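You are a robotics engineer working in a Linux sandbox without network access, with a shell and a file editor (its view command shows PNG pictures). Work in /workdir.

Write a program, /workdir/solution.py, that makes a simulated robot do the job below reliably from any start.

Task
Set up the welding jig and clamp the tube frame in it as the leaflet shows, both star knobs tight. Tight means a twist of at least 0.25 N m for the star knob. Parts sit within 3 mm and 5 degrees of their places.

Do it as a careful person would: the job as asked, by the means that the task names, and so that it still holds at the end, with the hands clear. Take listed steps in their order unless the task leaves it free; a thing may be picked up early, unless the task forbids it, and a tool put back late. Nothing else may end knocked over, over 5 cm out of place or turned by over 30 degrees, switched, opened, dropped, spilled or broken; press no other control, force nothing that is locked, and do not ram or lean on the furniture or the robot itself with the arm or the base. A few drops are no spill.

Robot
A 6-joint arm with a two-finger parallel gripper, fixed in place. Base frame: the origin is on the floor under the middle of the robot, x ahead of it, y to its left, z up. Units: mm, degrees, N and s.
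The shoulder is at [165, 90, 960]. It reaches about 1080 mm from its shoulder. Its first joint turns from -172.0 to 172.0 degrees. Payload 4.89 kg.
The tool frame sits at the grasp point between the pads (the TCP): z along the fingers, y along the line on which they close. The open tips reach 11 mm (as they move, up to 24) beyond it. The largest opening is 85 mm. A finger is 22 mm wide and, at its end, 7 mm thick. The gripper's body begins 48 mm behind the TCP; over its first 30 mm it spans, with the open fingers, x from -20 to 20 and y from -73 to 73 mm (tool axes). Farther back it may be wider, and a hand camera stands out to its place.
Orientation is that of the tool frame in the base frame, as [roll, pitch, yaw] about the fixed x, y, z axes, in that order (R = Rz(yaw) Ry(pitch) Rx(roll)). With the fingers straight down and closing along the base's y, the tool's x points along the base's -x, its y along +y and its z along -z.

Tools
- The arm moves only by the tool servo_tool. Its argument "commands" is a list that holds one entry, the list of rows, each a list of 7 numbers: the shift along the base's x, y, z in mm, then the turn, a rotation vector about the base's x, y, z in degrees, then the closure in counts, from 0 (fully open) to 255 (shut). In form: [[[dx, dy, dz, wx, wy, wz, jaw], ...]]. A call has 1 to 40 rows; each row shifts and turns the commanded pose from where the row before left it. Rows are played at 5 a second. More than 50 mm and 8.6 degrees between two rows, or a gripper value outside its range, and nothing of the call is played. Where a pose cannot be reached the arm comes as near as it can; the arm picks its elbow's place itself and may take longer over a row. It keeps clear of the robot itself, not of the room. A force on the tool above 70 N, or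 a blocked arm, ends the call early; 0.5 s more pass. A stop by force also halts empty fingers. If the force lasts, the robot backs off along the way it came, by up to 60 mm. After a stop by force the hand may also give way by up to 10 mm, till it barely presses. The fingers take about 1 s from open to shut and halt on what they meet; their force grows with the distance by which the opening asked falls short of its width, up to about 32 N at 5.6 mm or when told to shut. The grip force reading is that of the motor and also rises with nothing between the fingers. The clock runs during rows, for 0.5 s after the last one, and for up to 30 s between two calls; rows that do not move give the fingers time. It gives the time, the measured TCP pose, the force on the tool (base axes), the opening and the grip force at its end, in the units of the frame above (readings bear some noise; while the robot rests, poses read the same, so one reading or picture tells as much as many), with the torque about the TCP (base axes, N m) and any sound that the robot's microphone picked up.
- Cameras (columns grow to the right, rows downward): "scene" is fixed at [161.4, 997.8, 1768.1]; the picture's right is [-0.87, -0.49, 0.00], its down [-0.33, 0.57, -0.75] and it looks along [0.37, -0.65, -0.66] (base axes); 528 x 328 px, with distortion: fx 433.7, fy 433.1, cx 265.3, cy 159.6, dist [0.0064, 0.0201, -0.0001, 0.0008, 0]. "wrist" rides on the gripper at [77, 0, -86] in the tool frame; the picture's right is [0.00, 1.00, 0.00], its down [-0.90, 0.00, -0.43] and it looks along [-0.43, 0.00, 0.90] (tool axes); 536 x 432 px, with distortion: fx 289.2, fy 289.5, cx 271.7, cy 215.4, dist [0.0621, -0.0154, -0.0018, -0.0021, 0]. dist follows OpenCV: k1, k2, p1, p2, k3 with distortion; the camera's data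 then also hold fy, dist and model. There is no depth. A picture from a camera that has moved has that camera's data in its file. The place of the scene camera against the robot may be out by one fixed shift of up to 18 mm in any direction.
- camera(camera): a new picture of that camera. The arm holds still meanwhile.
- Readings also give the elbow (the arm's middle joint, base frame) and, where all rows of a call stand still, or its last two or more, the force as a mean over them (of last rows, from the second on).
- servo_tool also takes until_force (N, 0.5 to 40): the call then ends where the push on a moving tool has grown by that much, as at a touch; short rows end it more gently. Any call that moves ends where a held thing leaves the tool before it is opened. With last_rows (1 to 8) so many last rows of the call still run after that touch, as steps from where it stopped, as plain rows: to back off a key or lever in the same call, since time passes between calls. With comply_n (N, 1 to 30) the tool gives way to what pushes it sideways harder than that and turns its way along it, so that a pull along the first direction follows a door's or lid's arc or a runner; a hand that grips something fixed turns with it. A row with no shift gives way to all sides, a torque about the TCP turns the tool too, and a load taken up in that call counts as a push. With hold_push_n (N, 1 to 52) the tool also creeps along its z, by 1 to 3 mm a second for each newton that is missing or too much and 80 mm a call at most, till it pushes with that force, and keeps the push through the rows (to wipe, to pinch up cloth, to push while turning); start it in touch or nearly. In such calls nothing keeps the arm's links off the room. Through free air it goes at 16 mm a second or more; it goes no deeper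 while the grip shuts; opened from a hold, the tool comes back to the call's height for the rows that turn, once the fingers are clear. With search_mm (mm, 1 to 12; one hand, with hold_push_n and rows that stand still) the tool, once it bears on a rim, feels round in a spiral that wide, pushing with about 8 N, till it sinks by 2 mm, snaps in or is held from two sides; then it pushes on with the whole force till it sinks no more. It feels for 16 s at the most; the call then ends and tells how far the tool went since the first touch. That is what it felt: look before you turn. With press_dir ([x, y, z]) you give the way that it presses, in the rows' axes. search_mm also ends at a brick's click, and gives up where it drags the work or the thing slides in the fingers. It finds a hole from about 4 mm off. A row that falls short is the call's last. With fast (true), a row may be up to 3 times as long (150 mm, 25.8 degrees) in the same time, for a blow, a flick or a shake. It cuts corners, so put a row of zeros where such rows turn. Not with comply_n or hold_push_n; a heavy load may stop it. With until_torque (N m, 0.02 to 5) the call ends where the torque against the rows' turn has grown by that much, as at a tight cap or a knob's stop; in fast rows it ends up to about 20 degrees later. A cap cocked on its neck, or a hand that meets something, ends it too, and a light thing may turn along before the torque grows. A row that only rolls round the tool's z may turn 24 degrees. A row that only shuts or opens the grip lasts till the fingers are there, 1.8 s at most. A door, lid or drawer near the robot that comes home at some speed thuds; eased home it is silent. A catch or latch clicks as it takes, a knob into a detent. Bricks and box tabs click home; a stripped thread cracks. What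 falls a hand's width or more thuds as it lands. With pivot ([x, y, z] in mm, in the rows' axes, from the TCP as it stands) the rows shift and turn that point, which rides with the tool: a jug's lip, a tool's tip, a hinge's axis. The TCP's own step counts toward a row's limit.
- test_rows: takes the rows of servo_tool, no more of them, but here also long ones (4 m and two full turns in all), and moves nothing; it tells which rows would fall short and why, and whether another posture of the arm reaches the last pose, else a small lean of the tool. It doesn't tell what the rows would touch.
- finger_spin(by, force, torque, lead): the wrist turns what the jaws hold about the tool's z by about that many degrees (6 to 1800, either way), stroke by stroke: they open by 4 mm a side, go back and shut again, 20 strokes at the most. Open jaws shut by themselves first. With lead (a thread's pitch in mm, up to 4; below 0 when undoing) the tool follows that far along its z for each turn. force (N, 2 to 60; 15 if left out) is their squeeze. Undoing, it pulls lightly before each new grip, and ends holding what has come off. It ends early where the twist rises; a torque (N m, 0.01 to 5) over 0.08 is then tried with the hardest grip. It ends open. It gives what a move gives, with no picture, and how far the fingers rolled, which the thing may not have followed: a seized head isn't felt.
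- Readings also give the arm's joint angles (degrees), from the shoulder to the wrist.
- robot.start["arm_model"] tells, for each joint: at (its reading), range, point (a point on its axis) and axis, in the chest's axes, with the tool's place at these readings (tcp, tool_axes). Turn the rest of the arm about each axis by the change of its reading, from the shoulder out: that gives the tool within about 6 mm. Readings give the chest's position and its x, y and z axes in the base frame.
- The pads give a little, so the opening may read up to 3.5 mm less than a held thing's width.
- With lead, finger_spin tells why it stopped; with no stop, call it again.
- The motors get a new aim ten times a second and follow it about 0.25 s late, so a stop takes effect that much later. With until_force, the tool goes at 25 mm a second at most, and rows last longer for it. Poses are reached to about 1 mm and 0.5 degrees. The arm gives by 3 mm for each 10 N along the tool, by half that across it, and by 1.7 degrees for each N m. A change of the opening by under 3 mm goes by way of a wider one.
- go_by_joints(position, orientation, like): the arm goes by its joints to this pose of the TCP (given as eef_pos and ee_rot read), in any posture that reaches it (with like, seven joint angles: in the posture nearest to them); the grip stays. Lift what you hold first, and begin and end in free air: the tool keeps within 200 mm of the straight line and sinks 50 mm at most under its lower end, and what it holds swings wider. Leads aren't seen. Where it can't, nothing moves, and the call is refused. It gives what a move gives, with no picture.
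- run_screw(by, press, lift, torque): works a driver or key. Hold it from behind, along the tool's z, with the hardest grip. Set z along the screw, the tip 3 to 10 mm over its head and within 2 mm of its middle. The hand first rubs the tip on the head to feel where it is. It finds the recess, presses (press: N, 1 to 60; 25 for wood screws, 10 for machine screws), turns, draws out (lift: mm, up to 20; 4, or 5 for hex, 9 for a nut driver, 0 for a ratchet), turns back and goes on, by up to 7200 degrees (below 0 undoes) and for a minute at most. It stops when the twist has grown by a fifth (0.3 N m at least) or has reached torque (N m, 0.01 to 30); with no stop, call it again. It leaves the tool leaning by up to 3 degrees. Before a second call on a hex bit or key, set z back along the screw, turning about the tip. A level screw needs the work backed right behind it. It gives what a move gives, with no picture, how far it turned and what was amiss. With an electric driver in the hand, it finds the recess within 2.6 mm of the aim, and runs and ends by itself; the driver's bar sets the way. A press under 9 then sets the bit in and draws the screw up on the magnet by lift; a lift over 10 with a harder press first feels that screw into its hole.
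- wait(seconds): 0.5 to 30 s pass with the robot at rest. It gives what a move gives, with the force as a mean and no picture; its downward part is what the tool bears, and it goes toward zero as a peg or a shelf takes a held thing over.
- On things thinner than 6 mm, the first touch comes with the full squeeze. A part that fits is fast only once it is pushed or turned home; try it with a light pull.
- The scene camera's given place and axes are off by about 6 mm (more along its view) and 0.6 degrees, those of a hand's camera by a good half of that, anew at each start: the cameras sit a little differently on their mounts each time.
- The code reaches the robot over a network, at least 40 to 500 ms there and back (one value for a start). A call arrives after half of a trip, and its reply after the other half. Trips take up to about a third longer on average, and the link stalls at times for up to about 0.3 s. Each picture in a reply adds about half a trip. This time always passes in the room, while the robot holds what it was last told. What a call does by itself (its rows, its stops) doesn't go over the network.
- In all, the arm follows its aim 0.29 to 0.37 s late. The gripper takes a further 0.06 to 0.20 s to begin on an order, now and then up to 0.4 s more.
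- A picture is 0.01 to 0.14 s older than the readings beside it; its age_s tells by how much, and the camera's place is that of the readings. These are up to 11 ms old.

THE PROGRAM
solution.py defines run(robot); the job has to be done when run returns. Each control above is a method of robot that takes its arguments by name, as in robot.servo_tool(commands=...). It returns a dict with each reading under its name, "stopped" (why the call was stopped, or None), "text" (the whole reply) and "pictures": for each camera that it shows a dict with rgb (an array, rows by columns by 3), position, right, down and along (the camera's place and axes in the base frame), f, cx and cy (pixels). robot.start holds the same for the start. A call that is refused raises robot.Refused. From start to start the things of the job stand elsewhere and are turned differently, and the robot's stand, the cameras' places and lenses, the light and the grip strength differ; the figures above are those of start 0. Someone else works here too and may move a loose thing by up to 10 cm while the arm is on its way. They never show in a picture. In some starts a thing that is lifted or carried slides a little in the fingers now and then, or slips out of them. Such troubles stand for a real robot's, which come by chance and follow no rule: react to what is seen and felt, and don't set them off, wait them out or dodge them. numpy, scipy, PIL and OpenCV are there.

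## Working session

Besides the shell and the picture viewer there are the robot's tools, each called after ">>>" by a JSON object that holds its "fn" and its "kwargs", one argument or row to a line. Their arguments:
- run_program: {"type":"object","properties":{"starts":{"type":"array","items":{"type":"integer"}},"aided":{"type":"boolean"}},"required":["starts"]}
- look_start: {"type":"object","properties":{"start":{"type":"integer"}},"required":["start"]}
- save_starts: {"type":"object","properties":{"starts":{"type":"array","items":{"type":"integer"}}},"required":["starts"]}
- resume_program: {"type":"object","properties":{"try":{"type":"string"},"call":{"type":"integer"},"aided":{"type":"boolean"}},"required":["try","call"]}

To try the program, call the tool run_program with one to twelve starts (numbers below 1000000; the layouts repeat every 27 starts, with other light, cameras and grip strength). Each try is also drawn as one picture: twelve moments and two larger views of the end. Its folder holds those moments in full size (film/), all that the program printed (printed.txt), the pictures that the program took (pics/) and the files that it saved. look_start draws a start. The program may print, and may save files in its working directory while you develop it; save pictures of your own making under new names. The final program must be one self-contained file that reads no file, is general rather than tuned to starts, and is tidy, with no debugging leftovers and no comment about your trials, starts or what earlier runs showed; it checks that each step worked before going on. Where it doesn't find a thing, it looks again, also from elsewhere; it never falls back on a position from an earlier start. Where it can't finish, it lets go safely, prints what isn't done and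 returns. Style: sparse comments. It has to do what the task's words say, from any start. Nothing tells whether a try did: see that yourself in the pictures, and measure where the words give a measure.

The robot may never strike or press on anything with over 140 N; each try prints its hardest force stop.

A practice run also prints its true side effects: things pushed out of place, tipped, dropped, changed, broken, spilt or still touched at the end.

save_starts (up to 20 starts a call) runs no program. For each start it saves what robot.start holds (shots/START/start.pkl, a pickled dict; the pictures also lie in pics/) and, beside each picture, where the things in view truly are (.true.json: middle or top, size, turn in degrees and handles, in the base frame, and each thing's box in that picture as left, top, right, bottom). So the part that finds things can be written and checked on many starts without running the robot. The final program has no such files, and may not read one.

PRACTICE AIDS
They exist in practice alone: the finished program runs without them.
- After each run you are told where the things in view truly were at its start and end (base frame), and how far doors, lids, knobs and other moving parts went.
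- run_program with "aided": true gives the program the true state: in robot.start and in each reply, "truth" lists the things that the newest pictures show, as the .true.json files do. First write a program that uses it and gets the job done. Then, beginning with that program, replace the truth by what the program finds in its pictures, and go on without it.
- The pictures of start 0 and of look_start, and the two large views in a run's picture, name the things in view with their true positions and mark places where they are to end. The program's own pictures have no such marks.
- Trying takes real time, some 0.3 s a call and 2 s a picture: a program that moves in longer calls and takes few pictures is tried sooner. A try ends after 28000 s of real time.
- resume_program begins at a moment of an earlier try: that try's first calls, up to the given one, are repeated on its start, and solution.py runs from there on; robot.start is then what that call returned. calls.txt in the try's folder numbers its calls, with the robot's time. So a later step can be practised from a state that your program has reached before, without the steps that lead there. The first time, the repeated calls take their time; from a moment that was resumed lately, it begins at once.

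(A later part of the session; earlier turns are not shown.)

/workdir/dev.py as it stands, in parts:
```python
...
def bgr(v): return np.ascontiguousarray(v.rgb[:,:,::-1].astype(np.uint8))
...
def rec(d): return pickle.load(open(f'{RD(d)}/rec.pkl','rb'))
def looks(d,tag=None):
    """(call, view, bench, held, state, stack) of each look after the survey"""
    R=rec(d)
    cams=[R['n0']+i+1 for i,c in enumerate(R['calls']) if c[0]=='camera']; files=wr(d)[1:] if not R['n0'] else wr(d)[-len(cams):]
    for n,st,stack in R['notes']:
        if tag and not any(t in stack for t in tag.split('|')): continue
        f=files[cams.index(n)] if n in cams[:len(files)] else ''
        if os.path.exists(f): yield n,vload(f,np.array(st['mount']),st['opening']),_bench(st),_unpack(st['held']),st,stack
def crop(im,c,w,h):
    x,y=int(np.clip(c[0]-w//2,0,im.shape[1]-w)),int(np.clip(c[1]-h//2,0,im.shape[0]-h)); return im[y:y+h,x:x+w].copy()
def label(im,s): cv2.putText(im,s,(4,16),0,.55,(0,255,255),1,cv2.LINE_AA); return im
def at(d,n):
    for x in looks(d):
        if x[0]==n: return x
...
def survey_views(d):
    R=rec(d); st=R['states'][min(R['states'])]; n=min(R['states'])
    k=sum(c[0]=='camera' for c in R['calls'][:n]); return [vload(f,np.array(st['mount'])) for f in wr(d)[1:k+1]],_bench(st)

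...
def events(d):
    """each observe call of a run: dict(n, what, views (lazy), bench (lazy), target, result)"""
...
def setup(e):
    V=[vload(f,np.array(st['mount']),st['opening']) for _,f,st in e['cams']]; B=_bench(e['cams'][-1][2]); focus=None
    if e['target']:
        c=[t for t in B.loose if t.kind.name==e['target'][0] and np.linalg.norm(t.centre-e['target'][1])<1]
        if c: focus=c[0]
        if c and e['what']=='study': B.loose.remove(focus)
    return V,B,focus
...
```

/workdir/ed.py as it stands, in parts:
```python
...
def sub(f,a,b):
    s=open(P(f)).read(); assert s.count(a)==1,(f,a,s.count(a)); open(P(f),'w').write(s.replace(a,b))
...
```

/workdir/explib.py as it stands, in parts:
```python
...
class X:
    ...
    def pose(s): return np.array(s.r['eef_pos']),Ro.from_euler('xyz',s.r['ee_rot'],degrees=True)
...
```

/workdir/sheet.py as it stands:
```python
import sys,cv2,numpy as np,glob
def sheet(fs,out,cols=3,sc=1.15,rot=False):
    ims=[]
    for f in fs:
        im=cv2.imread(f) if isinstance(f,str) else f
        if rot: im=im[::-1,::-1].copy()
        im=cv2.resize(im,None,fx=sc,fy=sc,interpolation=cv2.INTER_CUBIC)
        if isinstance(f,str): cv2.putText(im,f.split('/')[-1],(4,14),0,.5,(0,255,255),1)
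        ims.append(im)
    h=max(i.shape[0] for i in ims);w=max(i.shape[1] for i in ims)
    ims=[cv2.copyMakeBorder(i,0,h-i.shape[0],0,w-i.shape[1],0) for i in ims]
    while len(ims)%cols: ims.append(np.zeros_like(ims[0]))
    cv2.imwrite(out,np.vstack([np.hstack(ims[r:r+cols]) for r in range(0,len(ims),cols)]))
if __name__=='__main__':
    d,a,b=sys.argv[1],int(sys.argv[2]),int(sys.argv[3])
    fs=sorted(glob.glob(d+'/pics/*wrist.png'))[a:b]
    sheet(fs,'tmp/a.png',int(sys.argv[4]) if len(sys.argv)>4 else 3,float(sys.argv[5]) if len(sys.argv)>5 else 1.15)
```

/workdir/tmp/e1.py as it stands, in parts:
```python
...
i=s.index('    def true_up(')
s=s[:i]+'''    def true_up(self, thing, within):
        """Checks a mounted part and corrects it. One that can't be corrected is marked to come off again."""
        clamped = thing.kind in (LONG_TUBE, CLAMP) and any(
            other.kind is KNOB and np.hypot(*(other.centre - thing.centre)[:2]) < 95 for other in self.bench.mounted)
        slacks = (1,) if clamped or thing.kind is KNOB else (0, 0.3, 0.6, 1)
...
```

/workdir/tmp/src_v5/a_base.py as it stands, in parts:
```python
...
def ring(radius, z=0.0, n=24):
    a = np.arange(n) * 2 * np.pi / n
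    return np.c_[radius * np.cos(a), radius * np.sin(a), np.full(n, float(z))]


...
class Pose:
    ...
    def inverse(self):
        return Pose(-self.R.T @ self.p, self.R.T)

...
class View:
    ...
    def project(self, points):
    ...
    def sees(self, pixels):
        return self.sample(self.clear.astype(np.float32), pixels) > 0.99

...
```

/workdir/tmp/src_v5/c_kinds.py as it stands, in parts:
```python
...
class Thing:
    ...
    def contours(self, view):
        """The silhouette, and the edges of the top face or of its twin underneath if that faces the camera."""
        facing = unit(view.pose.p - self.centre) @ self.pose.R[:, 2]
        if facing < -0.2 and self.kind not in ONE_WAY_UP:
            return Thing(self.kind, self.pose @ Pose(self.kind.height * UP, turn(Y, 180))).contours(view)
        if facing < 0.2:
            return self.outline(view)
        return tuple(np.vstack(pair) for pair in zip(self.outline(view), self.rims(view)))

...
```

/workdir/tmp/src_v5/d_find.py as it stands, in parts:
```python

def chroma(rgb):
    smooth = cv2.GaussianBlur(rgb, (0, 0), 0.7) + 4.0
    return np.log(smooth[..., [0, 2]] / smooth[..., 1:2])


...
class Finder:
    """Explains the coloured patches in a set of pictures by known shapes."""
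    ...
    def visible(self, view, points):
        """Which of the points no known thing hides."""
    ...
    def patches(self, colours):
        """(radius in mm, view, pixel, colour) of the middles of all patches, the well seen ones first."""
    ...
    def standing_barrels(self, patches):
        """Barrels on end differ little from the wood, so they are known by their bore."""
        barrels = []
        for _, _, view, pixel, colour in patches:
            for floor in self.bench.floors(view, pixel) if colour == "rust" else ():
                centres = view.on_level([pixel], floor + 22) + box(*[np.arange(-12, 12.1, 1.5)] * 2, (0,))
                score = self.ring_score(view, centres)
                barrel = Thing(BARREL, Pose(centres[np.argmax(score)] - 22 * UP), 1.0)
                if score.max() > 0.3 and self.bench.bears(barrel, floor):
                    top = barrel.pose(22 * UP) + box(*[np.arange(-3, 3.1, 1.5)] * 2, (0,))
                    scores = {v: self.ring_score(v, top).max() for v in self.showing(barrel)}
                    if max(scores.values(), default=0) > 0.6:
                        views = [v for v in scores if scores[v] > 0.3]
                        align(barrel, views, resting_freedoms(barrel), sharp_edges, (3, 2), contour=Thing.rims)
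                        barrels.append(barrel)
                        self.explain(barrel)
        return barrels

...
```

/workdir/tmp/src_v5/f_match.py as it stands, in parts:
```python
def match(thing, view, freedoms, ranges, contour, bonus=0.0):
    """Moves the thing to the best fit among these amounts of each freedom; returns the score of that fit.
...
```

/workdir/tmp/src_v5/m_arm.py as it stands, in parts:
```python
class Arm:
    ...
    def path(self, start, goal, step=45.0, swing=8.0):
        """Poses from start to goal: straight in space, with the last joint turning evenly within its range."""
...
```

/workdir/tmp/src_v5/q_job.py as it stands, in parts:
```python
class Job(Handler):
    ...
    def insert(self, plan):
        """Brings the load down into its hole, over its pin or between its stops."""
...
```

```bash
cd /workdir && rm -f tmp/a.png && cat > t45.py <<'EOF'
from dev import *
ims=[]
for n in (454,456,458,460,473,568):
    x=at('018_start8',n)
    if not x: print('no',n); continue
    _,v,B,held,st,stack=x
    c=v.project(np.array([[799,-145,783.]]))[0]
    im=cv2.resize(crop(bgr(v),c,110,110),None,fx=3.5,fy=3.5,interpolation=cv2.INTER_CUBIC)
    ims.append(label(im,str(n)))
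cv2.imwrite('tmp/a.png',np.vstack([np.hstack(ims[:3]),np.hstack((ims[3:]+ims)[:3])]))
EOF
python t45.py; grep -n "^4[5-7][0-9] " runs/018_start8/log.txt | cut -c1-200 | head -70
```

```text
957:450 cam
958:450 < jig_offset [-0.28, -0.33, 0.0]
959:450 < seat_on_jig 0.84
960:450 < measure True
961:450 > measure short tube@[750.2, -226.4, 785.0]
962:451 servo n8 d[1.9, -250.7, -0.1] j1  -> t975 [703.3, -225.8, 982.9] [-180.0, 0.2, 179.7] F[-0.7, -0.8, -0.2] M[0.02, -0.01, -0.01] o85.0 
963:452 cam
964:452 < jig_offset [-0.41, -0.55, 0.0]
965:452 < seat_on_jig 0.90
966:452 < measure True
967:452 > search long tube
968:452 > search short tube
969:452 > search locating pin
970:452 > search hinge barrel
971:453 servo n5 d[90.8, 35.1, 17.3] j1  -> t977 [795.5, -191.3, 1000.4] [180.0, -7.5, 172.7] F[0.0, -0.2, 0.0] M[-0.03, 0.01, -0.06] o85.0 
972:454 cam
973:454 < observe [locating pin@[722.3, -280.3, 750.3]ax[-0.99, 0.08, -0.12]q0.87, hinge barrel@[804.9, -151.0, 784.0]ax[-1.0, -0.01, 0.0]q0.62]
974:454 > study hinge barrel@[804.9, -151.0, 784.0]ax[-1.0, -0.01, 0.0]q0.62
975:455 servo n12 d[-5.7, 9.7, -109.4] j1  -> t989 [789.8, -180.2, 893.7] [-179.9, 16.3, -115.9] F[-0.3, 0.5, -0.7] M[-0.01, -0.02, 0.01] o85.0 
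976:456 cam
977:457 servo n20 d[6.3, 63.7, -1.2] j1  -> t994 [797.2, -118.1, 891.3] [179.9, 16.7, 104.3] F[-0.4, -0.4, -0.2] M[0.0, -0.04, -0.01] o85.0 
978:458 cam
979:459 servo n12 d[37.8, -35.8, 0.9] j1  -> t997 [835.4, -153.3, 891.9] [179.9, -7.4, 174.4] F[0.1, -0.1, 0.2] M[-0.04, -0.03, 0.01] o85.0 
980:460 cam
981:460 < observe [hinge barrel@[797.0, -132.4, 783.5]q1.00]
982:460 > advance
983:460 > free [hinge barrel@[797.0, -132.4, 783.5]q1.00]
984:460 > shift hinge barrel@[797.0, -132.4, 783.5]q1.00 [700.1, 179.3, 740.5]
985:460 > take hinge barrel@[797.0, -132.4, 783.5]q1.00 [700.1, 179.3, 740.5]
986:460 > inspect hinge barrel@[797.0, -132.4, 783.5]q1.00 [797.0, -132.4, 879.5]
987:461 servo n4 d[-38.3, 21.5, -12.8] j1  -> t1006 [797.1, -130.3, 880.5] [-179.8, -0.1, -179.9] F[-0.2, -0.2, -0.4] M[-0.01, -0.04, -0.01] o85.0 
988:462 cam
989:462 < observe []
990:462 > grip hinge barrel@[797.0, -132.4, 783.5]q1.00 plan(c1.0 t0,0 w23 o37,31)
991:463 servo n3 d[-0.3, -0.7, -0.6] j143  -> t1008 [796.9, -131.1, 879.2] [179.9, 0.1, -179.9] F[-0.3, 0.0, -0.8] M[-0.02, 0.0, -0.01] o38.2 
992:464 servo n15 d[-0.2, -0.3, -75.0] j143 until_force=6 -> t1012 [797.0, -131.7, 815.5] [180.0, 0.1, -179.9] F[-1.1, 0.5, 1.0] M[-0.07, 0.01, 0.0] o38.2 stopped in row 15: the force on the tool chan
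993:465 servo n2 d[0.0, 0.0, 0.0] j143  -> t1013 [796.0, -131.3, 815.7] [179.9, 0.1, -179.9] F[0.1, -0.4, 0.7] M[-0.03, -0.01, -0.02] o38.2 
994:466 servo n4 d[-0.1, -0.0, 30.0] j143  -> t1014 [796.2, -132.1, 845.4] [179.9, 0.1, -179.9] F[0.2, -0.6, 0.0] M[0.01, 0.03, 0.01] o38.2 
995:467 servo n2 d[-0.1, -0.0, 45.0] j143  -> t1016 [796.3, -133.5, 891.3] [179.9, 0.1, -179.9] F[0.1, 0.4, -0.2] M[0.02, 0.01, 0.0] o38.2 
996:467 < grip False
997:467 > study hinge barrel@[797.0, -132.4, 783.5]q1.00
998:468 servo n11 d[-14.4, -30.2, 0.5] j1  -> t1019 [782.4, -162.8, 892.1] [179.7, 16.5, -115.3] F[0.0, 0.4, -0.2] M[-0.01, 0.02, -0.01] o84.7 
999:469 cam
1000:470 servo n20 d[5.6, 64.2, -0.4] j1  -> t1024 [788.4, -98.0, 891.2] [-179.8, 16.7, 105.0] F[-0.3, -0.7, 0.7] M[0.01, 0.01, 0.01] o84.7 
1001:471 cam
1002:472 servo n12 d[38.5, -36.2, 1.0] j1  -> t1028 [825.6, -132.9, 892.3] [-180.0, -7.8, 174.8] F[-0.6, 0.6, -0.2] M[-0.03, 0.01, 0.01] o84.7 
1003:473 cam
1004:473 < observe [hinge barrel@[796.9, -131.8, 783.5]q1.00]
1005:473 ! take the fingers missed the hinge barrel
1006:473 ! shift the fingers missed the hinge barrel
1007:473 ! free the fingers missed the hinge barrel
1008:473 ! advance the fingers missed the hinge barrel
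1009:473 > recover
1010:473 > empty_hand
1011:473 > search hinge barrel
1012:473 > advance
1013:473 > free [hinge barrel@[796.9, -131.8, 783.5]q1.00]
1014:473 > shift hinge barrel@[796.9, -131.8, 783.5]q1.00 [700.1, 179.3, 740.5]
1015:473 > take hinge barrel@[796.9, -131.8, 783.5]q1.00 [700.1, 179.3, 740.5]
1016:473 > inspect hinge barrel@[796.9, -131.8, 783.5]q1.00 [792.9, -131.8, 879.5]
1017:474 servo n4 d[-33.7, 2.5, -13.0] j1  -> t1036 [790.8, -130.6, 880.7] [179.9, -0.1, 179.8] F[-0.4, -0.4, 0.2] M[0.02, -0.03, 0.01] o84.7 
1018:475 cam
1019:475 < observe []
1020:475 > grip hinge barrel@[796.9, -131.8, 783.5]q1.00 plan(c1.0 t0,0 w23 o37,31)
1021:476 servo n3 d[0.8, -0.3, -0.7] j143  -> t1039 [791.9, -131.0, 878.8] [179.9, -0.2, 179.8] F[0.2, -0.5, 0.2] M[-0.02, 0.05, 0.03] o37.5 
1022:477 servo n15 d[0.2, -0.1, -74.8] j143 until_force=6 -> t1042 [791.8, -131.3, 815.6] [-179.7, 0.2, -179.8] F[0.2, 0.4, 2.0] M[-0.04, -0.03, 0.03] o37.5 stopped in row 15: the force on the tool ch
1023:478 servo n2 d[0.0, 0.0, 0.0] j143  -> t1044 [791.6, -131.2, 815.8] [-179.8, 0.1, -179.8] F[0.3, -0.5, 2.1] M[-0.02, -0.04, 0.01] o37.5 
1024:479 servo n4 d[-0.1, 0.2, 30.0] j143  -> t1045 [791.2, -131.0, 845.5] [-179.9, 0.1, -179.8] F[0.5, 0.3, 0.2] M[0.0, -0.01, -0.02] o37.5 
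```

View /workdir/tmp/a.png

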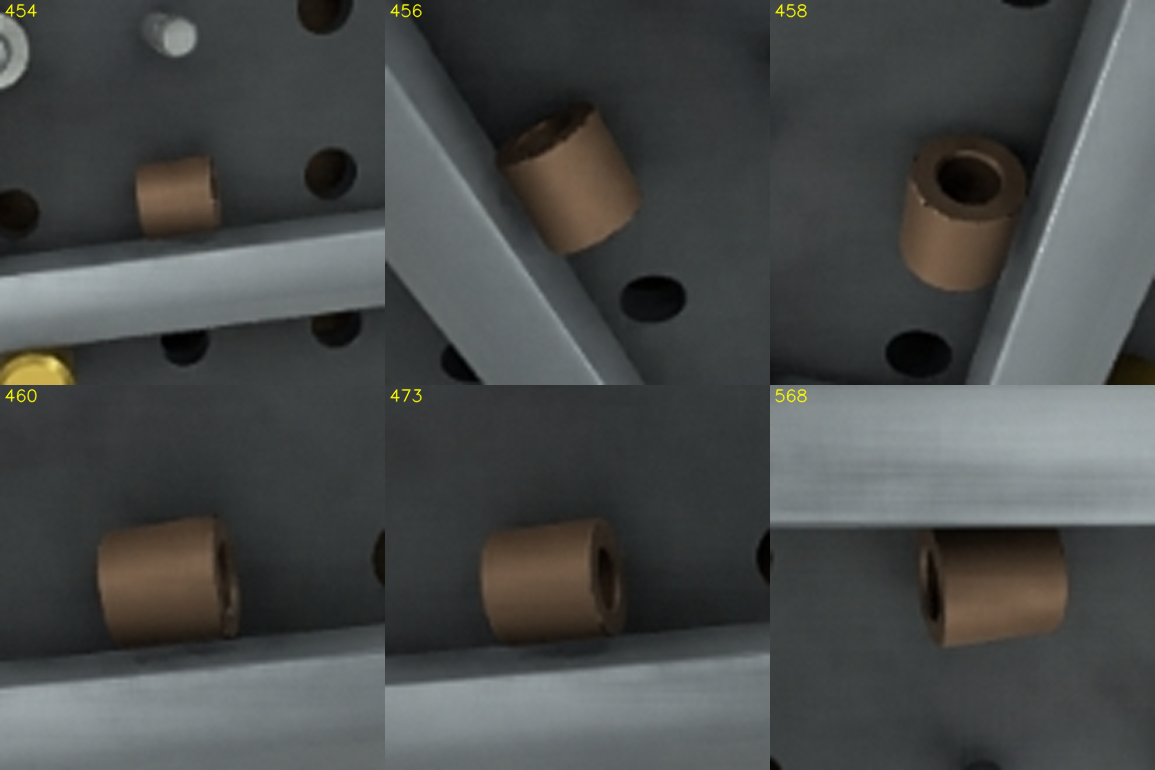

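View /workdir/runs/018_start10/film.png

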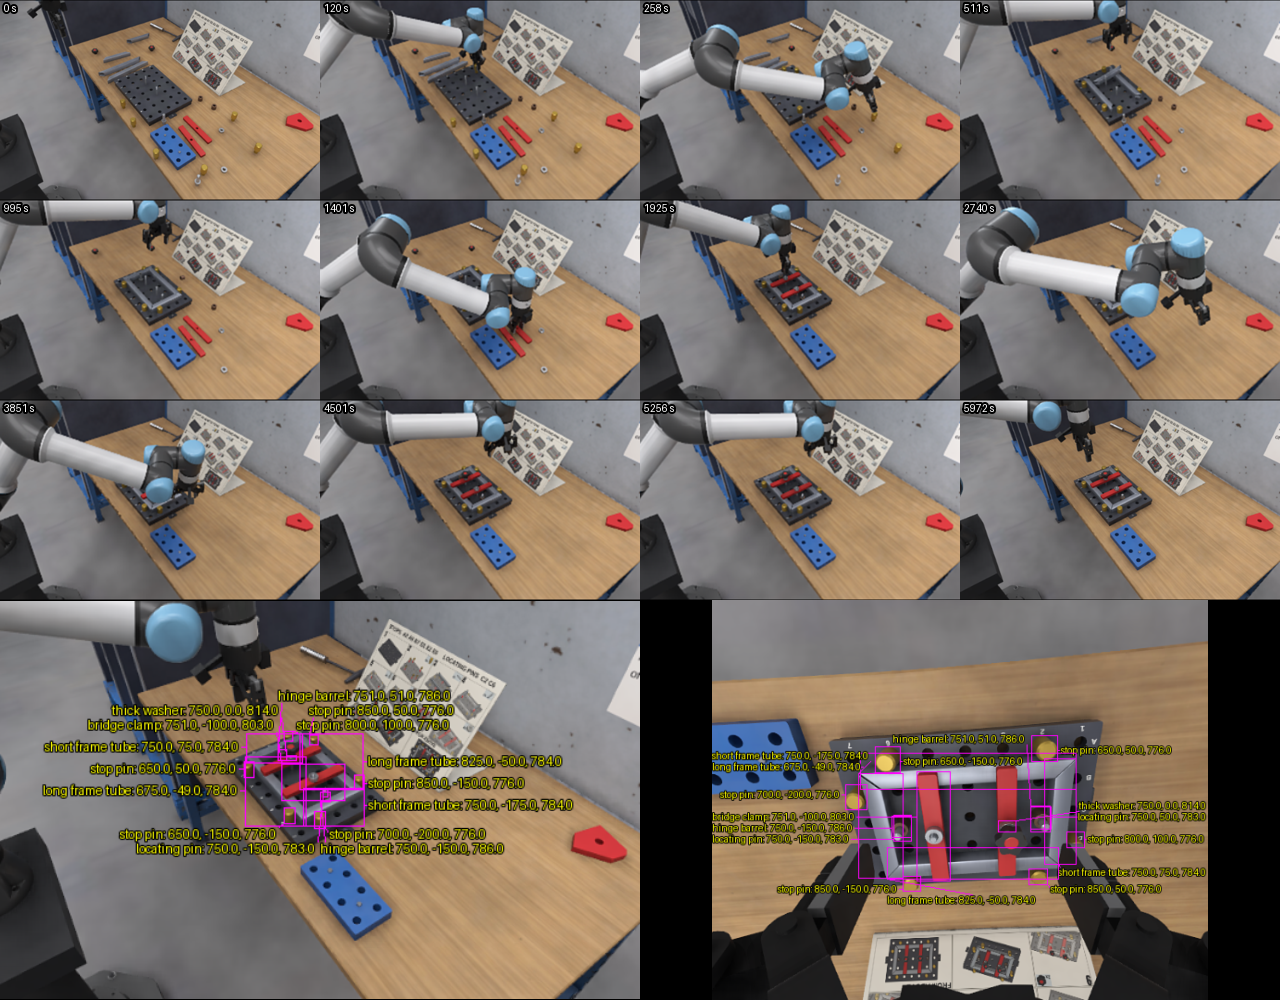

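```bash
cd /workdir && rm -f tmp/a.png && grep -n "^\(65[5-9]\|66[0-3]\) " runs/018_start10/log.txt | cut -c1-220 | head -30; cat runs/018_start10/printed.txt | tail -5; python - <<'EOF'
from dev import *
L=[(n,v) for n,v,B,h,st,s in looks('018_start10') if 663<=n<=715]
print([n for n,_ in L])
L=L[:2]+L[6:20]
ims=[label(cv2.resize(bgr(v),None,fx=.65,fy=.65,interpolation=cv2.INTER_AREA),str(n)) for n,v in L]
while len(ims)%4: ims.append(ims[0]*0)
cv2.imwrite('tmp/a.png',np.vstack([np.hstack(ims[i:i+4]) for i in range(0,len(ims),4)]))
EOF
```

```text
1584:655 cam
1585:655 < observe []
1586:655 > grip star knob@[665.4, 471.2, 753.4]q0.96 plan(c0.3 t0,0 w37 o51,45)
1587:656 servo n3 d[0.8, -0.5, -0.5] j101  -> t1562 [665.2, 471.5, 849.3] [-179.9, -0.1, -145.9] F[-0.1, 0.6, -0.2] M[-0.02, -0.01, 0.01] o51.5 
1588:657 servo n15 d[-0.1, -0.0, -74.9] j101 until_force=6 -> t1565 [664.8, 470.9, 773.6] [-179.9, -0.1, -145.9] F[-0.4, 0.0, -0.3] M[0.02, -0.02, 0.02] o51.5 
1589:658 servo n2 d[0.0, 0.0, 0.0] j253  -> t1567 [664.7, 470.9, 773.7] [-179.9, -0.1, -146.0] F[-0.7, 0.7, 0.0] M[-0.01, 0.01, -0.01] o35.9 
1590:658 < grip True
1591:658 < take plan(c0.3 t0,0 w37 o51,45)
1592:658 > insert plan(c0.3 t0,0 w37 o51,45)
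1593:659 servo n34 d[-15.1, -520.5, 107.8] j253  -> t1575 [649.6, -50.2, 881.2] [-179.9, -0.2, 164.7] F[0.8, 0.7, -0.9] M[-0.03, -0.02, 0.01] o35.9 
1594:659 INJECT star knob (-100, 0)
1595:660 servo n2 d[0.0, 0.0, 0.0] j105  -> t1576 [649.6, -50.3, 881.2] [179.8, -0.1, 164.7] F[-0.5, 0.4, -0.4] M[0.01, 0.03, -0.02] o50.1 
1596:661 servo n2 d[0.0, 0.0, 0.0] j253  -> t1578 [649.6, -50.3, 881.2] [179.8, -0.1, 164.7] F[-0.4, -0.6, -0.7] M[-0.04, 0.03, -0.03] o0.3 
1597:661 ! insert injected drop
1598:661 ! mount injected drop
1599:661 ! advance injected drop
1600:661 > recover
1601:661 > empty_hand
1602:662 servo n2 d[0.0, 0.0, 0.0] j131  -> t1580 [649.6, -50.3, 881.2] [179.8, -0.1, 164.7] F[-0.4, 0.6, 0.3] M[0.0, 0.0, 0.01] o41.3 
1603:663 wait n0 d[0.0, 0.0, 0.0] j0 seconds=2.0 -> t1583 [649.6, -50.3, 881.2] [179.8, -0.1, 164.7] F[0.0, -0.1, -0.9] M[-0.03, 0.03, 0.0] o41.3 
1604:663 > recount
1605:663 > doubt_frame
1606:663 > measure long tube@[825.1, -50.9, 784.9]
Not done: no star knob is to be seen; still to be mounted: star knob
calls 2326 cpu 4373
[665, 667, 669, 671, 673, 675, 677, 679, 681, 683, 685, 687, 689, 691, 693, 695, 697, 699, 701, 703, 705, 707, 709, 711, 713, 715]
```

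View /workdir/tmp/a.png

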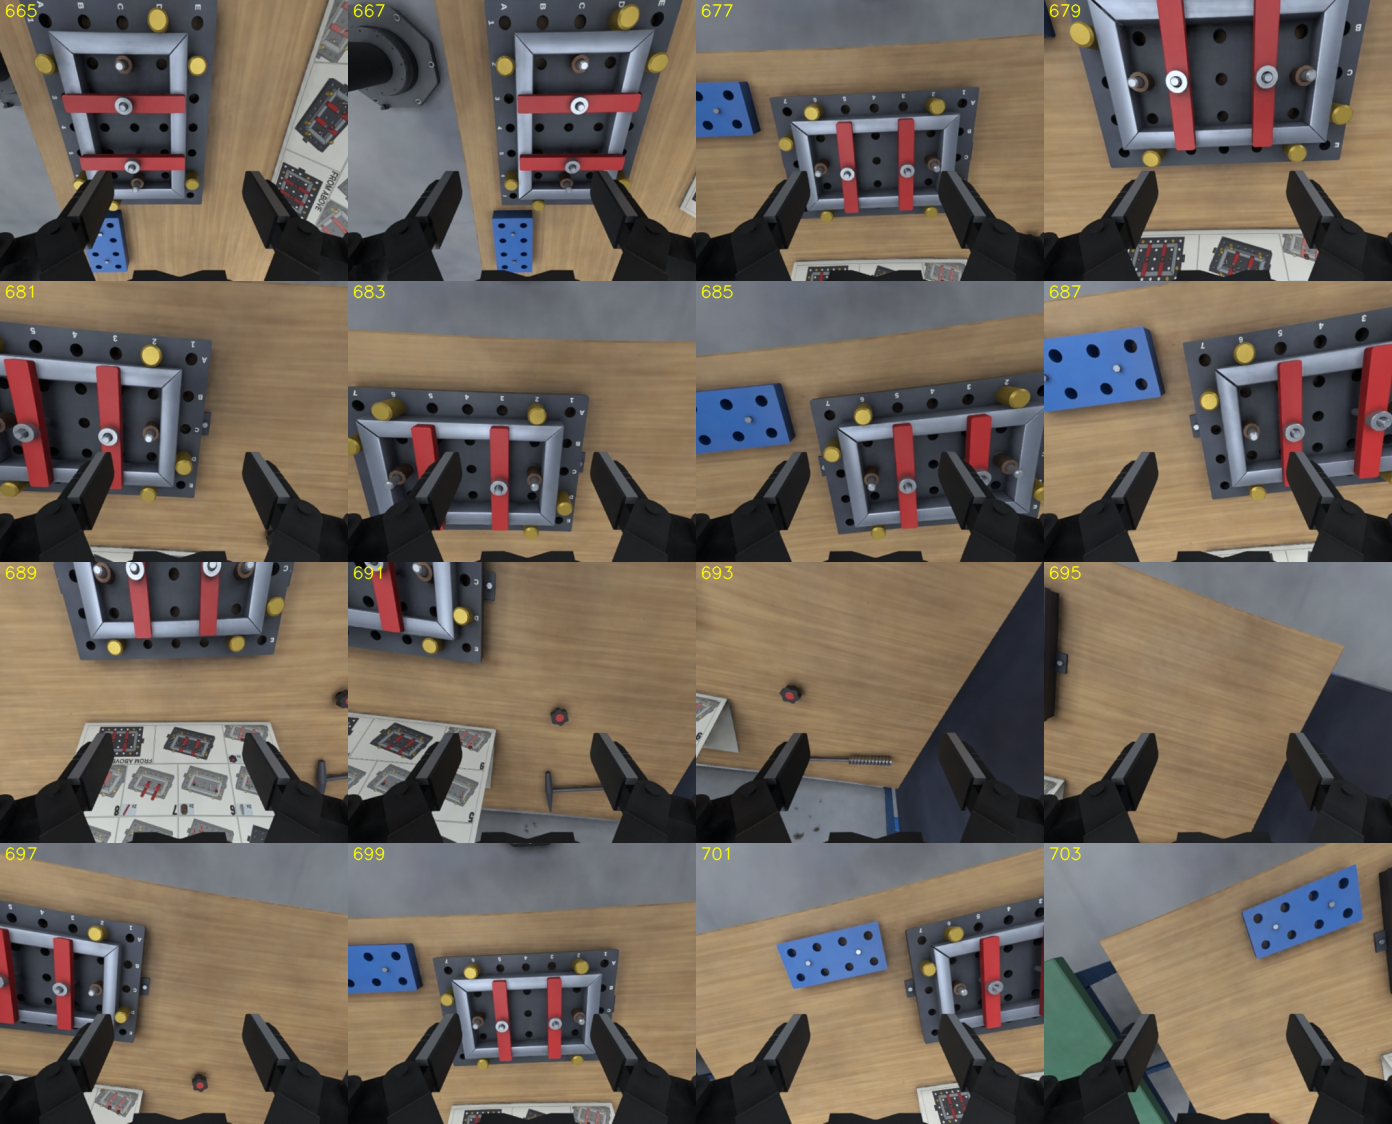

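```bash
cd /workdir && ls runs/018_start10/film; rm -f tmp/a.png; python - <<'EOF'
import cv2,glob,numpy as np
F=sorted(glob.glob('runs/018_start10/film/*'))
F=[f for f in F if 'wrist' not in f]
ims=[cv2.imread(f) for f in (F[5],F[-2])]
print([i.shape for i in ims],F[5],F[-2])
cv2.imwrite('tmp/a.png',np.vstack([cv2.resize(i,(1056,656),interpolation=cv2.INTER_CUBIC) for i in ims]))
EOF
grep -n "^\(33[0-9]\|34[0-3]\) " runs/018_start0/log.txt | cut -c1-260 | tail -22;  grep -n "^\(68[3-6]\|70[4-8]\) " runs/018_start4/log.txt | cut -c1-200 | tail -42
```

```text
00_0s.png
01_120s.png
02_258s.png
03_511s.png
04_995s.png
05_1401s.png
06_1925s.png
07_2740s.png
08_3851s.png
09_4501s.png
10_5256s.png
11_5972s.png
[(400, 640, 3), (400, 640, 3)] runs/018_start10/film/05_1401s.png runs/018_start10/film/10_5256s.png
711:335 servo n9 d[-114.9, -263.0, -99.1] j1  -> t689 [588.6, -138.4, 886.1] [-180.0, -0.3, 150.2] F[-0.4, -0.2, 0.3] M[0.0, -0.02, 0.0] o85.2 
712:336 cam
713:336 < observe []
714:336 > grip locating pin@[593.9, -140.4, 773.3]q0.99 plan(c1.6 t0,0 w11 o25,19)
715:337 servo n3 d[0.5, -0.3, -0.1] j177  -> t701 [589.2, -137.9, 885.8] [-179.9, -0.3, 149.7] F[0.2, 0.5, 0.5] M[0.02, 0.02, 0.01] o26.2 
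716:338 servo n15 d[0.3, -0.1, -74.9] j177 until_force=6 -> t705 [590.0, -136.0, 810.2] [179.9, 0.2, 150.1] F[0.0, 0.7, 0.1] M[-0.01, 0.01, 0.0] o25.9 
717:339 servo n2 d[-0.1, -2.1, 0.8] j177  -> t706 [590.0, -138.0, 811.0] [179.9, 0.1, 150.1] F[0.5, 0.4, 0.3] M[0.0, 0.02, -0.01] o25.9 
718:340 servo n2 d[0.0, 0.0, 0.0] j253  -> t708 [590.0, -137.9, 811.0] [179.9, 0.1, 150.1] F[-0.1, 0.1, 0.5] M[-0.02, 0.0, 0.01] o12.2 
719:340 < grip True
720:340 < take plan(c1.6 t0,0 w11 o25,19)
721:340 > insert plan(c1.6 t0,0 w11 o25,19)
722:341 servo n25 d[159.9, 233.9, 54.0] j253  -> t710 [597.2, -128.8, 917.6] [-179.8, -0.1, 155.2] F[0.1, -0.2, -0.1] M[-0.03, 0.06, -0.02] o0.0 stopped in row 9: the held thing left the tool; the commanded pose is now the measured one
723:341 ! insert the arm stopped on its way: stopped in row 9: the held thing left the tool; the commanded pose is now the measured one
724:341 ! mount the arm stopped on its way: stopped in row 9: the held thing left the tool; the commanded pose is now the measured one
725:341 ! advance the arm stopped on its way: stopped in row 9: the held thing left the tool; the commanded pose is now the measured one
726:341 > recover
727:341 > empty_hand
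728:342 servo n2 d[0.0, 0.0, 0.0] j202  -> t712 [596.2, -130.0, 917.2] [-179.8, -0.1, 154.9] F[-0.7, 0.2, -0.2] M[0.02, 0.0, 0.01] o18.0 
729:343 wait n0 d[0.0, 0.0, 0.0] j0 seconds=2.0 -> t714 [596.2, -130.0, 917.2] [-179.8, -0.1, 154.9] F[-0.1, -0.6, -0.4] M[0.03, 0.03, 0.03] o18.0 
730:343 > recount
731:343 > doubt_frame
732:343 > measure long tube@[825.8, -1.1, 784.8]
1578:683 cam
1579:683 < observe [star knob@[623.0, -302.8, 753.3]ax[0.0, 0.0, -1.0]q1.00]
1580:683 < free True
1581:683 > doubt_frame
1582:683 > advance
1583:683 > take_off washer@[649.9, 250.0, 813.1]
1584:683 > grip washer@[649.9, 250.0, 813.1] plan(c7.7 t0,0 w24 o38,32)
1585:684 servo n15 d[0.5, 556.5, 18.9] j140  -> t1728 [650.8, 248.5, 911.4] [-179.9, -0.1, -165.2] F[0.6, -0.2, 0.0] M[0.01, -0.03, 0.01] o38.6 
1586:685 servo n16 d[-0.4, 0.5, -75.2] j140 until_force=6 -> t1732 [650.0, 249.6, 836.9] [180.0, -0.1, -164.7] F[1.1, -0.5, 0.8] M[0.0, 0.02, -0.01] o38.6 
1587:686 servo n2 d[0.0, 0.0, 0.0] j253  -> t1734 [650.0, 249.6, 837.0] [-179.9, -0.1, -164.7] F[-0.3, 0.6, -0.1] M[0.0, -0.01, -0.02] o24.0 
1588:686 < grip True
1589:686 > forget washer@[649.9, 250.0, 813.1]~
1590:686 > park
1613:704 cam
1614:704 < observe [washer@[680.4, -200.8, 745.3]q1.00]
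1615:704 > advance
1616:704 > take_off washer@[649.9, 150.0, 813.4]
1617:704 > grip washer@[649.9, 150.0, 813.4] plan(c2.5 t0,0 w24 o38,32)
1618:705 servo n11 d[-59.9, 355.3, 17.4] j140  -> t1775 [649.2, 149.4, 910.2] [-179.9, -0.1, -180.0] F[0.4, -0.3, -0.6] M[0.02, 0.02, 0.01] o38.5 
1619:706 servo n16 d[0.4, 0.1, -75.7] j140 until_force=6 -> t1779 [650.2, 150.2, 832.5] [-179.9, -0.1, -180.0] F[0.9, 0.6, 0.6] M[-0.03, 0.01, -0.02] o38.5 
1620:707 servo n2 d[0.0, 0.0, 0.0] j253  -> t1780 [650.3, 150.0, 832.7] [-179.9, -0.1, -180.0] F[-0.8, -0.2, 0.4] M[0.0, -0.04, 0.05] o23.6 
1621:707 < grip True
1622:707 > forget washer@[649.9, 150.0, 813.4]~
1623:707 > park
1624:708 servo n4 d[0.0, 0.0, 37.1] j253  -> t1782 [649.8, 150.5, 869.9] [180.0, -0.1, -180.0] F[0.4, 0.5, -0.2] M[0.01, 0.01, -0.02] o23.6 
1625:708 ! park there is no room to put down the washer
1626:708 ! take_off there is no room to put down the washer
1627:708 ! advance there is no room to put down the washer
1628:708 > recover
1629:708 > empty_hand
1630:708 > park
```

View /workdir/tmp/a.png

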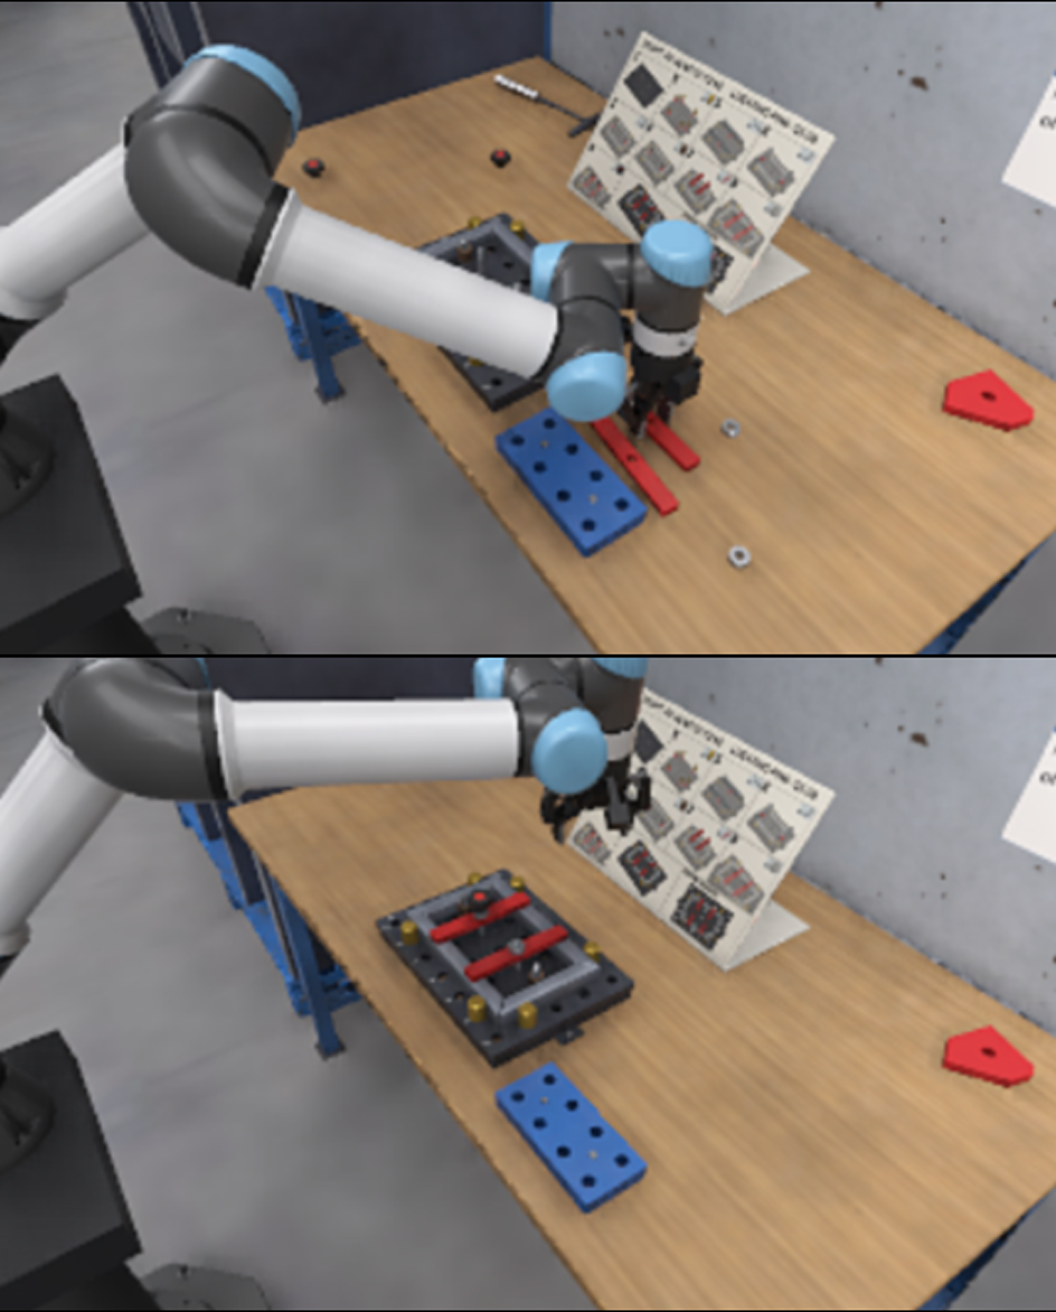

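```bash
cd /workdir && cat > t46.py <<'EOF'
from dev import *
rows=[]
for f in sorted(glob.glob('runs/01[3-8]_*/log.txt')):
    d=f.split('/')[1]
    if d.startswith('017'): continue
    try: R=rec(d)
    except Exception: continue
    if not R['states']: continue
    st=R['states'][min(R['states'])]; jig=Pose(*map(np.array,st['jig'])); J=jig.inverse()
    L=open(f).read().split('\n'); kind=None; last=-1
    for i,l in enumerate(L):
        m=re.match(r'\d+ > grip ([a-z ]+)@(\[[^\]]*\])',l)
        if m: kind,src=m[1],np.array(eval(m[2]))
        m=re.match(r'(\d+) ! \w+ .*(injected drop|held thing left|has left the fingers)',l)
        if m and int(m[1])>last+2:
            n=last=int(m[1]); p=next(np.array(c[2]['eef_pos']) for c in R['calls'][n-1::-1] if 'eef_pos' in c[2])
            found=None
            for l2 in L[i:]:
                if re.match(r'\d+ > (mount|insert|take) ',l2): break
                for mm in re.finditer(kind+r'@(\[[^\]]*\])',l2) if '< observe' in l2 else (): found=np.array(eval(mm[1]))
            rows.append((kind,'inj' if 'inj' in m[2] else 'nat',d,n,J(src)[:2].round(),J(p).round(),None if found is None else (J(found)-J(p))[:2].round()))
for r in sorted(rows,key=lambda r:(r[0],r[1])):
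    if r[0] in('stop pin','locating pin','hinge barrel','star knob','washer'): print(r[0][:4],r[1],r[2],r[3],*[x if x is None else x.astype(int).tolist() for x in r[4:]])
print(len(rows),sum(r[1]=='nat' for r in rows),len(glob.glob('runs/01[34568]_*')))
EOF
timeout 500 python t46.py
```

```text
hing inj 014_start11 381 [77, -449] [2, 53, 106] [8, -42]
hing inj 014_start11 431 [244, -159] [73, -112, 105] [147, 100]
hing inj 016_start25 360 [-70, -516] [-6, 34, 105] [-11, -58]
hing inj 016_start32 551 [139, 62] [119, 67, 105] [27, -19]
hing inj 016_start35 379 [100, -262] [-2, 96, 105] [36, -43]
hing inj 016_start39 376 [215, -222] [109, -159, 103] [64, -20]
hing inj 018_start10 406 [176, -176] [98, -2, 105] [108, 8]
hing inj 018_start5 405 [139, 62] [-68, 24, 107] [61, 2]
hing inj 018_start8 442 [-94, -204] [30, -84, 105] [17, 52]
hing nat 015_start37 487 [191, -257] [184, -251, 92] [13, 2]
hing nat 016_start25 401 [-92, -187] [-77, -176, 104] [-120, -20]
hing nat 018_start10 474 [-50, 268] [-31, 103, 105] [-9, 184]
hing nat 018_start10 510 [-40, 287] [-55, 285, 101] [-36, -21]
hing nat 018_start4 374 [160, -500] [157, -497, 94] [-8, -22]
loca inj 014_start6 323 [261, -205] [24, 65, 143] [-53, -38]
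loca inj 014_start6 410 [-122, 259] [-68, 183, 143] [15, 18]
loca inj 016_start23 388 [-157, -168] [-20, 62, 142] [44, -58]
loca inj 016_start26 342 [135, -329] [0, 96, 143] [36, -59]
loca inj 016_start26 437 [-50, 260] [-13, -16, 143] [-6, 50]
loca inj 016_start33 364 [261, -205] [206, -144, 144] [35, -35]
loca inj 016_start38 354 [115, -526] [13, -149, 142] [51, -91]
loca inj 018_start0 487 [192, -352] [0, 100, 122] [-93, -285]
loca inj 018_start7 382 [241, -379] [69, -62, 144] [111, 23]
loca inj 018_start9 320 [168, -198] [31, 97, 144] [-16, -73]
loca nat 013_start5 438 [-89, 260] [-3, -83, 144] [-93, 418]
loca nat 014_start20 402 [37, -301] [5, 98, 91] [-100, 306]
loca nat 014_start20 451 [-178, -482] [-178, -476, 138] [-3, -8]
loca nat 014_start6 380 [-121, 260] [-125, 258, 128] [3, 1]
loca nat 016_start34 432 [241, -379] [236, -375, 135] [6, -2]
loca nat 018_start0 341 [-157, -140] [-153, -128, 145] [38, 29]
star inj 014_start13 688 [178, 148] [65, 86, 109] None
star inj 016_start23 620 [171, 146] [51, 79, 108] [-25, 4]
star inj 016_start25 567 [171, 140] [2, 49, 112] [45, 42]
star inj 016_start31 672 [-133, 273] [-115, 242, 107] [44, 96]
star inj 016_start31 707 [30, -401] [22, -303, 109] [25, -114]
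star inj 016_start36 572 [81, 502] [2, 52, 109] [25, 33]
star inj 016_start39 594 [-30, 280] [-27, 241, 124] [-81, 42]
star inj 018_start10 661 [-86, 521] [-101, 0, 109] [-10, -203]
star inj 018_start3 542 [112, 508] [-1, 51, 138] [-29, 229]
star inj 018_start4 602 [-30, 280] [-34, 80, 126] [65, -380]
star inj 018_start9 664 [-30, 279] [2, 9, 123] [-21, 13]
stop inj 014_start16 82 [122, -243] [123, -241, 120] [7, 31]
stop inj 014_start16 123 [55, -506] [51, 130, 123] [-2, -95]
stop inj 014_start16 164 [-169, -362] [-78, -198, 124] [-21, -41]
stop inj 016_start23 49 [166, -189] [103, 82, 122] [101, -189]
stop inj 016_start23 89 [-151, -105] [-17, -103, 123] [-53, 1]
stop inj 016_start32 73 [-182, 17] [82, 95, 122] [-8, -19]
stop inj 016_start36 78 [1, -245] [31, -8, 123] [-6, -44]
stop inj 016_start36 117 [-178, -233] [-49, -150, 122] [4, -58]
stop inj 018_start0 58 [176, -174] [100, 100, 101] None
stop inj 018_start8 115 [-38, -471] [16, 19, 122] [0, -1]
stop nat 013_start5 124 [-94, -524] [-93, -464, 124] [-35, -83]
stop nat 013_start9 134 [75, -458] [70, -451, 117] [2, -7]
stop nat 014_start13 50 [206, -204] [182, -140, 123] [44, -28]
stop nat 014_start16 49 [178, -89] [177, -84, 121] [0, -8]
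wash inj 014_start21 414 [171, -148] [49, -7, 102] [2, 514]
wash inj 016_start24 504 [98, -312] [71, -219, 101] [27, -54]
wash inj 016_start26 579 [211, -270] [22, 17, 102] [23, -37]
wash inj 016_start33 511 [43, -394] [2, 9, 102] [-19, 21]
wash inj 016_start38 568 [106, -364] [-2, -50, 104] [34, -17]
wash inj 018_start11 626 [106, -363] [-1, -81, 101] [-49, 362]
wash inj 018_start2 562 [166, -271] [30, -66, 102] [0, -12]
wash inj 018_start3 459 [-63, -463] [-1, 51, 133] None
wash inj 018_start7 594 [161, -389] [-30, 20, 103] [0, 0]
wash inj 018_start9 507 [-163, -289] [36, 51, 102] [4, -1]
wash nat 014_start6 622 [43, -394] [16, -123, 101] [-37, -97]
wash nat 018_start4 481 [218, -288] [193, -248, 102] [19, -59]
105 31 48
```

```bash
cd /workdir && cat > tmp/e8.py <<'EOF'
import sys; sys.path.insert(0,'/workdir')
from ed import *
sub('c_kinds.py','        if facing < 0.2:\n','        if facing < 0.2 or not self.kind.rims:\n')
sub('d_find.py','''                    if max(scores.values(), default=0) > 0.6:
''','''                    if STAT is not None: STAT.append((barrel.centre,[(round(np.linalg.norm(v.pose.p-barrel.centre)),round(s,2)) for v,s in scores.items() if v.sees(v.project(barrel.pose(ring(12,22)))).all() and self.visible(v,barrel.pose(ring(9,22))).all()],max(scores.values(), default=0)))
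                    if max(scores.values(), default=0) > 0.6:
''')
sub('d_find.py','def chroma(','STAT = []\ndef chroma(')
EOF
python tmp/e8.py && cat > t47.py <<'EOF'
from dev import *
import sys
D=[f.split('/')[1] for f in sorted(glob.glob('runs/01[468]_*/log.txt'))][int(sys.argv[1])::2]
for d in D:
    try: R=rec(d)
    except Exception: continue
    if not R['states']: continue
    for e in events(d):
        if e['what']=='study' and 'barrel' in e['result'] and len(e['cams'])>1:
            V,B,focus=setup(e); STAT.clear(); F=Finder(B,V,B.mounted); F.standing_barrels(F.patches({'rust'}))
            for c,s,m in STAT:
                if m>.6: print(d,e['n'],c.round().astype(int).tolist(),[(a,float(b)) for a,b in s])
    if d.startswith('018'):
        V,B=survey_views(d); V=V[-10:]; B.loose=[]; STAT.clear(); F=Finder(B,V); F.standing_barrels(F.patches({'rust'}))
        for c,s,m in STAT:
            if m>.6: print(d,'survey',c.round().astype(int).tolist(),[(a,float(b)) for a,b in s])
EOF
(OMP_NUM_THREADS=1 timeout 550 python -u t47.py 0 > tmp/o1.txt 2>&1 & OMP_NUM_THREADS=1 timeout 550 python -u t47.py 1 > tmp/o2.txt 2>&1; wait; cat tmp/o1.txt tmp/o2.txt | sed 's/0\.\([0-9][0-9]\)[0-9]*/.\1/g' | cut -c1-170)
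```

```text
014_start11 390 [760, -90, 783] [(216, 1.5800000429153442), (217, 2.259999990463257), (210, 1.8300000429153442)]
014_start11 526 [619, 281, 751] [(244, 1.5199999809265137), (243, 1.600000023841858), (243, 1.3799999952316284)]
016_start25 369 [731, -75, 783] [(213, 1.7400000095367432), (214, 2.009999990463257), (206, 1.9800000190734863)]
016_start25 369 [659, -238, 751] []
016_start25 433 [699, 228, 751] [(238, 1.4900000095367432), (242, 1.5199999809265137), (238, 1.7100000381469727)]
016_start35 424 [698, 189, 751] [(242, 1.4800000190734863), (233, 1.7200000286102295), (236, 1.5)]
018_start0 survey [752, -469, 751] [(406, 1.4299999475479126), (343, 1.3300000429153442), (433, 1.8700000047683716)]
018_start0 survey [825, -398, 751] [(475, 1.7200000286102295), (362, 1.399999976158142), (401, 1.6799999475479126)]
018_start10 468 [700, 217, 751] [(236, 1.4199999570846558), (249, 1.7100000381469727), (241, 1.440000057220459)]
018_start10 542 [702, 229, 751] [(243, 1.340000033378601), (244, 1.649999976158142), (241, 1.409999966621399)]
018_start10 survey [942, -308, 751] [(472, 1.9700000286102295), (512, 1.5), (548, 1.309999942779541), (452, 1.3200000524520874), (408, 1.7899999618530273)]
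018_start10 survey [925, -226, 751] [(427, 1.7100000381469727), (549, 1.2899999618530273), (503, 1.2899999618530273), (404, 1.309999942779541)]
018_start2 survey [754, -384, 751] [(429, 1.7200000286102295), (405, 1.6299999952316284), (340, 1.2000000476837158), (387, 1.6299999952316284)]
018_start2 survey [906, -118, 751] [(390, 1.6399999856948853), (514, 1.4600000381469727), (398, 1.4900000095367432)]
018_start4 384 [799, -319, 751] [(244, 1.399999976158142), (244, 1.6799999475479126), (244, 1.5800000429153442)]
018_start4 survey [794, 0, 751] [(426, 1.600000023841858), (483, .99), (547, 1.0800000429153442), (479, 1.3600000143051147), (387, 1.1200000047683716)]
018_start4 survey [810, -301, 751] [(493, 1.100000023841858), (391, 1.3200000524520874), (459, 1.690000057220459)]
018_start6 survey [795, -298, 752] [(404, 1.440000057220459), (414, 1.75)]
018_start6 survey [412, -407, 752] [(471, 1.690000057220459), (403, 1.4299999475479126), (459, 1.5499999523162842), (395, 1.5399999618530273)]
018_start8 460 [797, -134, 784] [(216, 0.0), (196, 1.0099999904632568), (199, 0.0)]
018_start8 473 [797, -133, 784] [(207, 0.0), (208, 1.0800000429153442), (201, 0.0)]
018_start8 486 [796, -133, 784] [(205, 0.0), (207, .99), (199, 0.0)]
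018_start8 499 [795, -133, 784] [(207, 0.0), (208, 1.0800000429153442), (200, 0.0)]
018_start8 512 [796, -133, 784] [(205, 0.0), (207, 1.1399999856948853), (199, 0.0)]
018_start8 525 [796, -133, 784] [(207, 0.0), (208, .97), (200, 0.0)]
018_start8 538 [796, -132, 784] [(206, 0.0), (207, .92), (201, 0.0)]
018_start8 552 [796, -133, 784] [(208, 0.0), (208, .94), (201, 0.0)]
018_start8 566 [794, -132, 784] [(207, 0.0), (208, 1.0399999618530273), (201, 0.0)]
018_start8 574 [796, -134, 784] [(215, 0.0), (197, 1.0099999904632568), (200, 0.0)]
018_start8 587 [795, -135, 784] [(207, 0.0), (207, 1.0499999523162842), (201, 0.0)]
018_start8 595 [796, -134, 784] [(216, 0.0), (197, .99), (200, 0.0)]
018_start8 608 [795, -132, 784] [(207, 0.0), (207, .93), (199, 0.0)]
018_start8 survey [849, -363, 752] [(454, 1.9500000476837158), (447, 1.5299999713897705), (495, 1.399999976158142), (393, 1.5299999713897705), (363, 1.340000033378601)]
018_start8 survey [655, -305, 752] [(435, 1.5800000429153442), (374, 1.0099999904632568), (443, 1.399999976158142)]
016_start32 647 [700, 229, 751] [(235, 1.399999976158142), (236, 1.6699999570846558), (235, 1.5099999904632568)]
016_start34 329 [800, 412, 751] [(520, 1.5), (432, 1.7799999713897705)]
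016_start39 385 [972, -129, 751] [(240, 1.190000057220459), (243, 1.4500000476837158), (241, 1.2999999523162842)]
018_start11 survey [826, -548, 751] [(452, 1.090000033378601), (349, 1.600000023841858), (428, 1.899999976158142)]
018_start11 survey [994, -258, 751] [(447, 1.3200000524520874), (440, 1.2000000476837158)]
018_start3 survey [967, -417, 751] [(485, 1.559999942779541), (522, 1.159999966621399), (567, 1.100000023841858), (453, 1.0299999713897705), (415, 1.3799999952316284)]
018_start3 survey [891, -295, 751] [(404, 1.399999976158142), (387, 1.090000033378601)]
018_start5 423 [743, -23, 783] [(210, .64), (212, 1.940000057220459), (204, 2.140000104904175)]
018_start5 446 [702, 230, 751] [(237, 1.3300000429153442), (237, 1.4500000476837158), (237, 1.7000000476837158)]
018_start5 survey [582, -217, 751] [(410, 1.690000057220459), (375, 1.1699999570846558)]
018_start5 survey [888, 14, 751] [(380, 1.090000033378601), (421, 1.6399999856948853)]
018_start7 survey [802, 411, 751] [(480, 1.7000000476837158), (497, 1.2699999809265137), (422, 1.2300000190734863)]
018_start7 survey [531, 541, 751] [(390, 1.4500000476837158), (434, 1.6699999570846558), (516, .97), (566, 1.1799999475479126)]
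018_start9 survey [832, -443, 752] [(459, 1.399999976158142), (367, 1.3600000143051147), (379, 1.590000033378601)]
018_start9 survey [620, -310, 752] [(434, 1.5499999523162842), (379, 1.2599999904632568), (442, 1.4500000476837158)]
```

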